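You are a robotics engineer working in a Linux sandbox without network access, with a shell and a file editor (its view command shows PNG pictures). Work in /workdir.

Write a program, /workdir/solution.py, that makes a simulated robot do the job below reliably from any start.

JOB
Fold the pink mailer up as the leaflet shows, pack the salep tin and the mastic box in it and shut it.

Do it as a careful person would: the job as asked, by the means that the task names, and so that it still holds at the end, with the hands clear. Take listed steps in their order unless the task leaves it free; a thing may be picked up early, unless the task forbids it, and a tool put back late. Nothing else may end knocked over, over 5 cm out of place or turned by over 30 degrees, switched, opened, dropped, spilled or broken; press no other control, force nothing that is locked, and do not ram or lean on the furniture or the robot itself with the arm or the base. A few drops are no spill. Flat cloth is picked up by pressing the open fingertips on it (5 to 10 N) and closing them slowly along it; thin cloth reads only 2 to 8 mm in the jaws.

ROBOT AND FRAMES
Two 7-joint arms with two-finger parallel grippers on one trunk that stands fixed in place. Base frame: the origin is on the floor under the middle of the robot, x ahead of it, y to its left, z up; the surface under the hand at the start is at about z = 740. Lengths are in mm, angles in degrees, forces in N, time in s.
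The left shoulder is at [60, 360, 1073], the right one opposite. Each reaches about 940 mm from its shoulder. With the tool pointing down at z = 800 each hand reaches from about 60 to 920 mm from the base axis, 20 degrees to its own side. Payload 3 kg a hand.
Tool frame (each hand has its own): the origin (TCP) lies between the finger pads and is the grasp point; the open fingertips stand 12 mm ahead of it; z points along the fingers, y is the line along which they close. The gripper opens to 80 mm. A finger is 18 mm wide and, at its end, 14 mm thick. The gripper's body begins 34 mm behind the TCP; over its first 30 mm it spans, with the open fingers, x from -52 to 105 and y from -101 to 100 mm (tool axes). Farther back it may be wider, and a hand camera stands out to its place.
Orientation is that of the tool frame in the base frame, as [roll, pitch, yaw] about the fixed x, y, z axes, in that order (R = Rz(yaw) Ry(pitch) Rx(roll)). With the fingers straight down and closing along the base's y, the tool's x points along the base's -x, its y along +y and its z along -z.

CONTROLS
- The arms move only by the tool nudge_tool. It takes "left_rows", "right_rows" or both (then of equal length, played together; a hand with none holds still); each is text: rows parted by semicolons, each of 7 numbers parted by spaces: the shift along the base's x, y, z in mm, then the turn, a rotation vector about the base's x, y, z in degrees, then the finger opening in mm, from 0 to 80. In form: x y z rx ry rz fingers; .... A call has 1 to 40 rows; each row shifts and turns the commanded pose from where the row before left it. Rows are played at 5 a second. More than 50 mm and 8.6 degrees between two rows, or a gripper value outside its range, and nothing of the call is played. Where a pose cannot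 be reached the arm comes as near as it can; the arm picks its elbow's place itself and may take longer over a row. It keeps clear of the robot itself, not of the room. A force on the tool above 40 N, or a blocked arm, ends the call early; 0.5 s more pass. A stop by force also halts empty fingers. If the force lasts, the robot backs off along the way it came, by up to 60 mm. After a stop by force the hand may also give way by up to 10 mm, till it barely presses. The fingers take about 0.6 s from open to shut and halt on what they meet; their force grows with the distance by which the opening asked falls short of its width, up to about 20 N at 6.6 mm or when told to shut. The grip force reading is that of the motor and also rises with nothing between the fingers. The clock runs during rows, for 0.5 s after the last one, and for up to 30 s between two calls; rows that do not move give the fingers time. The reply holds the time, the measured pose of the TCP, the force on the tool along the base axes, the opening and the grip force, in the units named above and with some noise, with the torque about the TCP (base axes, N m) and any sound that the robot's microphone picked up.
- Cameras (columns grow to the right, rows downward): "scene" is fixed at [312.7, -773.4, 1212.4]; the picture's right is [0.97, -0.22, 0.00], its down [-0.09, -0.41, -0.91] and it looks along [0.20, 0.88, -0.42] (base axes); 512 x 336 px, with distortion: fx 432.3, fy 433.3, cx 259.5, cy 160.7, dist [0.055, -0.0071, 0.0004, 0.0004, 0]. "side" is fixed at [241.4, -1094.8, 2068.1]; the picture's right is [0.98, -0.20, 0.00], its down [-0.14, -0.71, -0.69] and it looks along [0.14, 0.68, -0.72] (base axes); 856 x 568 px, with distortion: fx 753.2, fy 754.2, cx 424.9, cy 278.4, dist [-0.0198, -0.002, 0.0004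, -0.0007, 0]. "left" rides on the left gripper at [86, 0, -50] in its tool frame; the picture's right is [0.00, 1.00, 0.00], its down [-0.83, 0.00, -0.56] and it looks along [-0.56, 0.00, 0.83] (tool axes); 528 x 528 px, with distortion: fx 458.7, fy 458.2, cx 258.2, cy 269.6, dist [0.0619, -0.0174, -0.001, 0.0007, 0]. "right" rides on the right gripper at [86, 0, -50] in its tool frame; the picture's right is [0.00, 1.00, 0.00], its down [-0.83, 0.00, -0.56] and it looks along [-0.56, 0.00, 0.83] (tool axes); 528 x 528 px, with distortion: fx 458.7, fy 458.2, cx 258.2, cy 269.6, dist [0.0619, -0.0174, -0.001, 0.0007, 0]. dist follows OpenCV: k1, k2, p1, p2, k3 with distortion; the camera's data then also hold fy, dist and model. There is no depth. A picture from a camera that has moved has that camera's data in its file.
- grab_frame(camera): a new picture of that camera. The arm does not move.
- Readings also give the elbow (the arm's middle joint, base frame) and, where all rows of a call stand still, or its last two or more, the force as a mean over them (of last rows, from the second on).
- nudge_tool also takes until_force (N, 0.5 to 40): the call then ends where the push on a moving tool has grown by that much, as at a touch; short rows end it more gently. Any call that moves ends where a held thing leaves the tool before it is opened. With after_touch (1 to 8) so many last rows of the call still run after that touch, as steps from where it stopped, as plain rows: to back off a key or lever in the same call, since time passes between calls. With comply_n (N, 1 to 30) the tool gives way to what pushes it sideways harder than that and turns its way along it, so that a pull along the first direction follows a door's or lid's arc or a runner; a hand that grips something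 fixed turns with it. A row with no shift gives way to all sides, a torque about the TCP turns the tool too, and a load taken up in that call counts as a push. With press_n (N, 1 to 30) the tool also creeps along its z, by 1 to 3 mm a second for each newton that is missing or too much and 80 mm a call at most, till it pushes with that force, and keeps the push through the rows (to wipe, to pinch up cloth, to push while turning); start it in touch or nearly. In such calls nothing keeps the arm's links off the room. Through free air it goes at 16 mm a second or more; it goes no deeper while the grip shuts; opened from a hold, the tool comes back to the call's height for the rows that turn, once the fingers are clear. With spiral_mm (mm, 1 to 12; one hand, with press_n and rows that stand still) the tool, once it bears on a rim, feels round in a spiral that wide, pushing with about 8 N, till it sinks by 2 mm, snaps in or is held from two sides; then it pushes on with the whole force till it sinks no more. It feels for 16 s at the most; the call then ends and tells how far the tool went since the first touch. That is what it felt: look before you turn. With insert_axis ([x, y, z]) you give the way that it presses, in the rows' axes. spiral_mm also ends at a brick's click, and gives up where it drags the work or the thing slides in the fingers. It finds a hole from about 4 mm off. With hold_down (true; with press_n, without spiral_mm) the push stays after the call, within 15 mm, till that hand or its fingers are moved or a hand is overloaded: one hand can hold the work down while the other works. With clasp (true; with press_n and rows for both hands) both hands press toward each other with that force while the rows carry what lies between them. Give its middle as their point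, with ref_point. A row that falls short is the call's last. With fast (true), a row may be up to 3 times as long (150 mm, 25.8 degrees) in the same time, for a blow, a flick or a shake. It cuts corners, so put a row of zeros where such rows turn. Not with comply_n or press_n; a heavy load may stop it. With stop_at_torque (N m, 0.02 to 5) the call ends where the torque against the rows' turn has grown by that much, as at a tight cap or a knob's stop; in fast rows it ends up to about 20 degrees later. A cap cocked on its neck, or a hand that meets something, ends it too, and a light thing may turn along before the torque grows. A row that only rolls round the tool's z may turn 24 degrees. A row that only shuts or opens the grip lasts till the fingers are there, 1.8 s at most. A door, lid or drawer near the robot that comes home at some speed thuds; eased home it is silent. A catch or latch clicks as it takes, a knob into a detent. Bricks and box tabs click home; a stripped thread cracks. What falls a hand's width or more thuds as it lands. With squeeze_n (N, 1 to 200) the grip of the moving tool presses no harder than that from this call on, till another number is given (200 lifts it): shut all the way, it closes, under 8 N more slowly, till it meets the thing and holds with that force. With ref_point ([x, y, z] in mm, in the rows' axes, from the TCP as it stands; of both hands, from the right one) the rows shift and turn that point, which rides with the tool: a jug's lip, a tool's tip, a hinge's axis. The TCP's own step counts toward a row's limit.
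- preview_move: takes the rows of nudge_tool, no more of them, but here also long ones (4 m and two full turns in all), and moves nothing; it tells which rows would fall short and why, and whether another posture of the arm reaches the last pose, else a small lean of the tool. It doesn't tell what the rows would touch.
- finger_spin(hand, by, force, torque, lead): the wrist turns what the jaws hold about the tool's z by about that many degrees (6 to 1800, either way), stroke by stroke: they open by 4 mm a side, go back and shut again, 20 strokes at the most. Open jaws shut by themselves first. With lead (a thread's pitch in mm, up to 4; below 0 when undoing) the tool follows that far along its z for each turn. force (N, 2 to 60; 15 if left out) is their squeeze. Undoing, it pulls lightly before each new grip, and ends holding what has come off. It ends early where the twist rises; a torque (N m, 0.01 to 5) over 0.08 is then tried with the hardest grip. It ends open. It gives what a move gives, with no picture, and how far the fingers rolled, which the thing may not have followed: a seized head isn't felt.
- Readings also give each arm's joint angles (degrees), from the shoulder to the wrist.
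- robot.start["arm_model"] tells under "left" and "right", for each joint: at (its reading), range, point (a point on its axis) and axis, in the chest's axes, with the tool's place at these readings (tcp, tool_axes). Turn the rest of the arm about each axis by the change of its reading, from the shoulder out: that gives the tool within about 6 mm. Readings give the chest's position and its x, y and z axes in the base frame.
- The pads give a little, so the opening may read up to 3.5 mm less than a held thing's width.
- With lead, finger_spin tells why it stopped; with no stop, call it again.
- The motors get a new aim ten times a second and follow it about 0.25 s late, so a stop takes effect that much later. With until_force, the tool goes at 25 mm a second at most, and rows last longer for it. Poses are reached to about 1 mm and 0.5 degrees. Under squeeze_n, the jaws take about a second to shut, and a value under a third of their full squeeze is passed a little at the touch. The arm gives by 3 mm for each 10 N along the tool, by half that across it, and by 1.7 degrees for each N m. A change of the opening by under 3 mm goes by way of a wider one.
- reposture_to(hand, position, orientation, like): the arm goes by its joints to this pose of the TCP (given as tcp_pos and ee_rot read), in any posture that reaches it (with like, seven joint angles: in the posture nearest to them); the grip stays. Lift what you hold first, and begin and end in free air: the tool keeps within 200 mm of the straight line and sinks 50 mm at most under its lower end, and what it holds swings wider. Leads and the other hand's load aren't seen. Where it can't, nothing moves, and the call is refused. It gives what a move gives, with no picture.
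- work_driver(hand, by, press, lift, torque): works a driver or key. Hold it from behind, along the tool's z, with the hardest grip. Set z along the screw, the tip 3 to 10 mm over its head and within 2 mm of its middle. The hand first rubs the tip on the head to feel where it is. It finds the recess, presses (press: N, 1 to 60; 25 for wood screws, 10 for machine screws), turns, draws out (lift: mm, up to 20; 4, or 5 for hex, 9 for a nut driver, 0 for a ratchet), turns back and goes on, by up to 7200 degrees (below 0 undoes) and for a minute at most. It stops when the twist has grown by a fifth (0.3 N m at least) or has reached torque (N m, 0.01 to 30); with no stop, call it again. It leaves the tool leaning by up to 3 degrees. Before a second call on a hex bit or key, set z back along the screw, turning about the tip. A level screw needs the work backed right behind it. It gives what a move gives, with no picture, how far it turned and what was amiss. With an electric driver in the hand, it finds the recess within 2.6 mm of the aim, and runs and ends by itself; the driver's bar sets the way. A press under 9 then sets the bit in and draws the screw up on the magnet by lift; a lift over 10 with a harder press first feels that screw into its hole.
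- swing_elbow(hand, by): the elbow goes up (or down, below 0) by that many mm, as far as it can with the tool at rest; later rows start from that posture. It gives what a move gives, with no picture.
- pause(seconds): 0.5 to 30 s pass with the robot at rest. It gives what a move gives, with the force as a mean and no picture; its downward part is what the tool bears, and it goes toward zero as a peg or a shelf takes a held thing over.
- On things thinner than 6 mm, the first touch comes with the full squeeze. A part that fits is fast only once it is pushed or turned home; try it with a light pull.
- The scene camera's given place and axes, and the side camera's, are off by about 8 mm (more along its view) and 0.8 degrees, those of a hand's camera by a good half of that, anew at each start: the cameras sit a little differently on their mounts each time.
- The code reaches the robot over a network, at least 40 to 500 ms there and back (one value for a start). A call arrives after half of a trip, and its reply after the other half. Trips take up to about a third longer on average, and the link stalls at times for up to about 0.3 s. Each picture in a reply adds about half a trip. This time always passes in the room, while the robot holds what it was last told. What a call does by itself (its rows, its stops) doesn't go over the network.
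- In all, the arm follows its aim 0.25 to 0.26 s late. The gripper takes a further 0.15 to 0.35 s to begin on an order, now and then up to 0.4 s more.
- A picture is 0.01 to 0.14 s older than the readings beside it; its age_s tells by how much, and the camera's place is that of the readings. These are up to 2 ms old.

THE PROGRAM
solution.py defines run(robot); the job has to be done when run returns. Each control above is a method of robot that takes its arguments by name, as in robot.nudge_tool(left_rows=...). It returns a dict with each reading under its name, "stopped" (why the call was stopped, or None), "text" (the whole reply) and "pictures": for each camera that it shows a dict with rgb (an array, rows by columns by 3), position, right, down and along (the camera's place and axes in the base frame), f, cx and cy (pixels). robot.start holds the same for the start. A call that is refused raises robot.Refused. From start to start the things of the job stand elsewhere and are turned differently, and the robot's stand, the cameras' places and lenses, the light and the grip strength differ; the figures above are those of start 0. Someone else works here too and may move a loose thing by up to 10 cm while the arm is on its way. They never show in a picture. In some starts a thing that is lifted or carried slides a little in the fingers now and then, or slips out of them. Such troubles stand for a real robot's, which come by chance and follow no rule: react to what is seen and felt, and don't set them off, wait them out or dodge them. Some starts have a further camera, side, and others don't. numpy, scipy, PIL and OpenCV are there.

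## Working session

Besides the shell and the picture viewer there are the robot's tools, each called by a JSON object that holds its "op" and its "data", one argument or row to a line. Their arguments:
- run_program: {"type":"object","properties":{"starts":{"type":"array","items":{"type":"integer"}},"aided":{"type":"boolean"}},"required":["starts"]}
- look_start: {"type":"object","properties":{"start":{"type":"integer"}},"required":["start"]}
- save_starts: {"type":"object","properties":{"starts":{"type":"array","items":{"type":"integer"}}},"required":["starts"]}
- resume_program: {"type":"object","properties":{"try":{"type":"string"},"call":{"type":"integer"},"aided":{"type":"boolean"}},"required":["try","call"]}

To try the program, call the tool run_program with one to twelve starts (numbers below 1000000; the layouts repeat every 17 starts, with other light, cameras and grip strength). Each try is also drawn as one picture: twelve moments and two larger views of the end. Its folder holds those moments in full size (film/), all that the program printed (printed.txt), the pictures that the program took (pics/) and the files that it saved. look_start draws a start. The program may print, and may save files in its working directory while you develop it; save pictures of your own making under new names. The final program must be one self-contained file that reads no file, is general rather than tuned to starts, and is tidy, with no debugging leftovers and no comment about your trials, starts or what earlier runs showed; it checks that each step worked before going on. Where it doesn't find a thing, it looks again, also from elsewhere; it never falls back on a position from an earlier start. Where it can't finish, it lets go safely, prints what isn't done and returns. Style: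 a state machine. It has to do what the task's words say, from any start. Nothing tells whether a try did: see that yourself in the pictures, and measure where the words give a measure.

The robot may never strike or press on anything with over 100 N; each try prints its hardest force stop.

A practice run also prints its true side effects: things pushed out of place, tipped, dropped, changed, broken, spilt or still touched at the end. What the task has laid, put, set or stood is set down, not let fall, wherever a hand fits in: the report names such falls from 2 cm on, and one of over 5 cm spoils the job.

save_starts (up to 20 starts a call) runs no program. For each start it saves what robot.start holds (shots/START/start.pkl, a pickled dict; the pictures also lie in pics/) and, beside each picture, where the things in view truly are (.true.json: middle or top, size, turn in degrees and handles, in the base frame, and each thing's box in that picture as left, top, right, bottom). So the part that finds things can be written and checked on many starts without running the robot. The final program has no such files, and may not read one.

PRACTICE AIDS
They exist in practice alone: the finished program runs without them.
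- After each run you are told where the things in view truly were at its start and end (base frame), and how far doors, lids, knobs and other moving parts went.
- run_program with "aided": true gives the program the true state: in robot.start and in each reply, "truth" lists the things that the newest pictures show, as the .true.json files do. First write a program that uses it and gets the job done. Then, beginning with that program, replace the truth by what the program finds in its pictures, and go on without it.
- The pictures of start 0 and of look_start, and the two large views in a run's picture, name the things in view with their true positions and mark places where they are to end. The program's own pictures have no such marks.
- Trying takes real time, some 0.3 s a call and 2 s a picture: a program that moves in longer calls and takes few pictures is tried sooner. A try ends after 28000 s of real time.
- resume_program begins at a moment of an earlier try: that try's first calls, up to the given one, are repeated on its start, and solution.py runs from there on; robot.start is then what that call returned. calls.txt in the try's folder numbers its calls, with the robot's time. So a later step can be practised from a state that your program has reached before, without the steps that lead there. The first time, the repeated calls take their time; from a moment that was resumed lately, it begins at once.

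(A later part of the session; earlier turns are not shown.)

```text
truly, parts that move: pink mailer tuck flap turns from 90 (shut) to 0 (open) degrees: -0 at the start, -25 to 117 on the way, 88 at the end; pink mailer right lid wing turns from 90 (shut) to 0 (open) degrees: 0 at the start, 0 to 155.9 on the way, 90.6 at the end; pink mailer lid turns from 90 (shut) to 0 (open) degrees: -0 at the start, -42.2 to 91.5 on the way, 91.4 at the end; pink mailer right front ear turns from 90 (shut) to 0 (open) degrees: -0 at the start, -27.8 to 145.4 on the way, 89.5 at the end; pink mailer front wall turns from 90 (shut) to 0 (open) degrees: 0 at the start, 0 to 148.4 on the way, 86 at the end; pink mailer right back ear turns from 90 (shut) to 0 (open) degrees: 0 at the start, -30.2 to 140.7 on the way, 89.5 at the end; pink mailer back wall turns from 90 (shut) to 0 (open) degrees: -0 at the start, -0 to 148.8 on the way, 91 at the end; pink mailer left lid wing turns from 90 (shut) to 0 (open) degrees: 0 at the start, 0 to 158.3 on the way, 92.2 at the end
The mailer is folded, packed and shut.

start 7020: the program ran to its end; ended at 1233 s after 486 calls; force stops 0; side effects: none; picture: runs/074_start7020/film.png
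truly, at the start (base frame, mm): pink mailer middle [585.0, 81.0, 741.0], turned -91.0 degrees; salep tin middle [654.0, 350.0, 748.0], turned 132.0 degrees; pink mailer inside top [589.0, 80.0, 743.0], turned -91.0 degrees; mastic box middle [658.0, -283.0, 748.0], turned -135.0 degrees; pink mailer left inner wall middle [589.0, 262.0, 741.0], turned to 0.0 degrees (shut 90.0, open 0.0); pink mailer left wall top middle [588.0, 230.0, 741.0], turned to 0.0 degrees (shut 90.0, open 0.0); pink mailer left front ear middle [503.0, 192.0, 741.0], turned to -0.0 degrees (shut 90.0, open 0.0); pink mailer left outer wall middle [587.0, 198.0, 741.0], turned to -0.0 degrees (shut 90.0, open 0.0); pink mailer left back ear middle [671.0, 188.0, 741.0], turned to 0.0 degrees (shut 90.0, open 0.0); pink mailer front wall middle [499.0, 83.0, 741.0], turned to 0.0 degrees (shut 90.0, open 0.0); pink mailer right inner wall middle [580.0, -101.0, 741.0], turned to 0.0 degrees (shut 90.0, open 0.0); pink mailer right wall top middle [581.0, -69.0, 741.0], turned to 0.0 degrees (shut 90.0, open 0.0); pink mailer right front ear middle [498.0, -27.0, 741.0], turned to -0.0 degrees (shut 90.0, open 0.0); pink mailer right outer wall middle [582.0, -37.0, 741.0], turned to -0.0 degrees (shut 90.0, open 0.0); pink mailer left lid wing middle [757.0, 175.0, 741.0], turned to 0.0 degrees (shut 90.0, open 0.0); pink mailer back wall middle [670.0, 78.0, 741.0], turned to -0.0 degrees (shut 90.0, open 0.0)
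truly, at the end (base frame, mm): pink mailer middle [525.0, -61.0, 741.0], turned -91.0 degrees; salep tin middle [530.0, -25.0, 751.0], turned 179.0 degrees; pink mailer inside top [529.0, -61.0, 743.0], turned -91.0 degrees; mastic box middle [527.0, -84.0, 751.0], turned 179.0 degrees; pink mailer right wall top middle [523.0, -147.0, 800.0], turned to 86.0 degrees (shut 90.0, open 0.0); pink mailer right outer wall middle [523.0, -150.0, 771.0], turned to 89.5 degrees (shut 90.0, open 0.0); pink mailer right back ear middle [554.0, -147.0, 769.0], turned to 89.5 degrees (shut 90.0, open 0.0); pink mailer right inner wall middle [523.0, -143.0, 771.0], turned to 93.3 degrees (shut 90.0, open 0.0); pink mailer right lid wing middle [524.0, -138.0, 776.0], turned to 92.0 degrees (shut 90.0, open 0.0); pink mailer right front ear middle [490.0, -146.0, 771.0], turned to 89.5 degrees (shut 90.0, open 0.0); pink mailer lid middle [525.0, -61.0, 797.0], turned to 91.1 degrees (shut 90.0, open 0.0); pink mailer back wall middle [581.0, -62.0, 771.0], turned to 91.3 degrees (shut 90.0, open 0.0); pink mailer tuck flap middle [471.0, -60.0, 769.0], turned to 88.4 degrees (shut 90.0, open 0.0); pink mailer front wall middle [466.0, -60.0, 770.0], turned to 86.0 degrees (shut 90.0, open 0.0); pink mailer left wall top middle [526.0, 24.0, 800.0], turned to 81.8 degrees (shut 90.0, open 0.0); pink mailer left outer wall middle [526.0, 27.0, 771.0], turned to 89.6 degrees (shut 90.0, open 0.0)
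truly, parts that move: pink mailer left inner wall turns from 90 (shut) to 0 (open) degrees: 0 at the start, -1 to 117 on the way, 97.4 at the end; pink mailer left wall top turns from 90 (shut) to 0 (open) degrees: 0 at the start, -1.4 to 97.8 on the way, 81.8 at the end; pink mailer left front ear turns from 90 (shut) to 0 (open) degrees: -0 at the start, -27.8 to 144.9 on the way, 89.5 at the end; pink mailer left outer wall turns from 90 (shut) to 0 (open) degrees: -0 at the start, -1.9 to 90.4 on the way, 89.6 at the end; pink mailer left back ear turns from 90 (shut) to 0 (open) degrees: 0 at the start, -28.4 to 143.5 on the way, 89.5 at the end; pink mailer front wall turns from 90 (shut) to 0 (open) degrees: 0 at the start, 0 to 148.4 on the way, 86 at the end; pink mailer right inner wall turns from 90 (shut) to 0 (open) degrees: 0 at the start, -0.3 to 119.2 on the way, 93.3 at the end; pink mailer right wall top turns from 90 (shut) to 0 (open) degrees: 0 at the start, -0.6 to 97.3 on the way, 86 at the end
The mailer is folded, packed and shut.
```

```bash
cd /workdir && cmp solution.py old/solution_074.py && echo same && wc -l solution.py && for s in 7013 7014 7017; do ls runs/074_start$s/pics/*.png | tail -8; done
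```

```text
same
1626 solution.py
runs/074_start7013/pics/475_left.png
runs/074_start7013/pics/477_right.png
runs/074_start7013/pics/484_left.png
runs/074_start7013/pics/485_right.png
runs/074_start7013/pics/488_right.png
runs/074_start7013/pics/499_left.png
runs/074_start7013/pics/530_left.png
runs/074_start7013/pics/531_right.png
runs/074_start7014/pics/455_left.png
runs/074_start7014/pics/458_right.png
runs/074_start7014/pics/465_left.png
runs/074_start7014/pics/466_right.png
runs/074_start7014/pics/469_right.png
runs/074_start7014/pics/481_right.png
runs/074_start7014/pics/513_left.png
runs/074_start7014/pics/514_right.png
runs/074_start7017/pics/464_left.png
runs/074_start7017/pics/466_right.png
runs/074_start7017/pics/473_left.png
runs/074_start7017/pics/474_right.png
runs/074_start7017/pics/477_right.png
runs/074_start7017/pics/490_right.png
runs/074_start7017/pics/529_left.png
runs/074_start7017/pics/530_right.png
```

```bash
cd /workdir && python3 -c "
from PIL import Image, ImageDraw
import glob
rows=[]
W=400
im=Image.new('RGB',(W*4,W*3))
d=ImageDraw.Draw(im)
for r,s in enumerate((7013,7014,7017)):
    f=sorted(glob.glob(f'runs/074_start{s}/pics/*.png'))[-4:]
    for c,p in enumerate(f):
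        im.paste(Image.open(p).convert('RGB').resize((W,W)),(c*W,r*W))
        d.text((c*W+4,r*W+4),f'{s} '+p.split('/')[-1],fill=(255,255,0))
im.save('/tmp/final_check.png')
"
```

```text
(no output)
```

View /tmp/final_check.png

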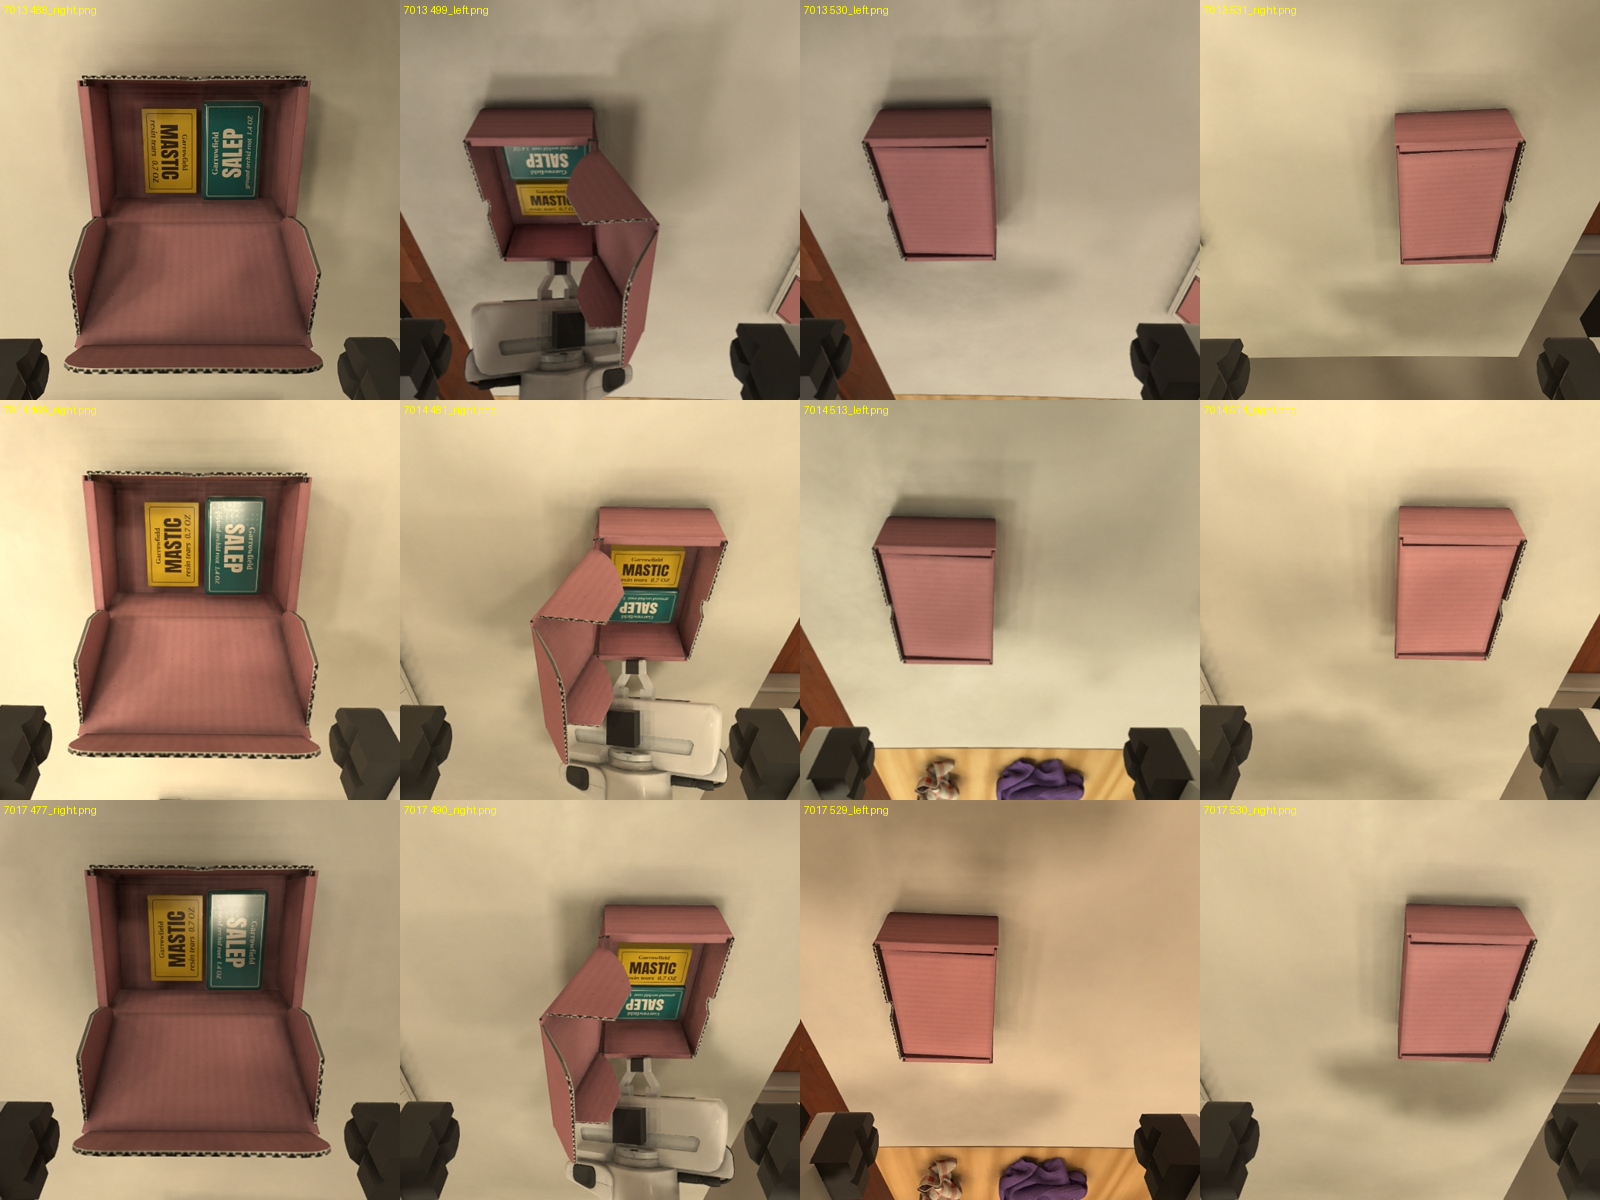

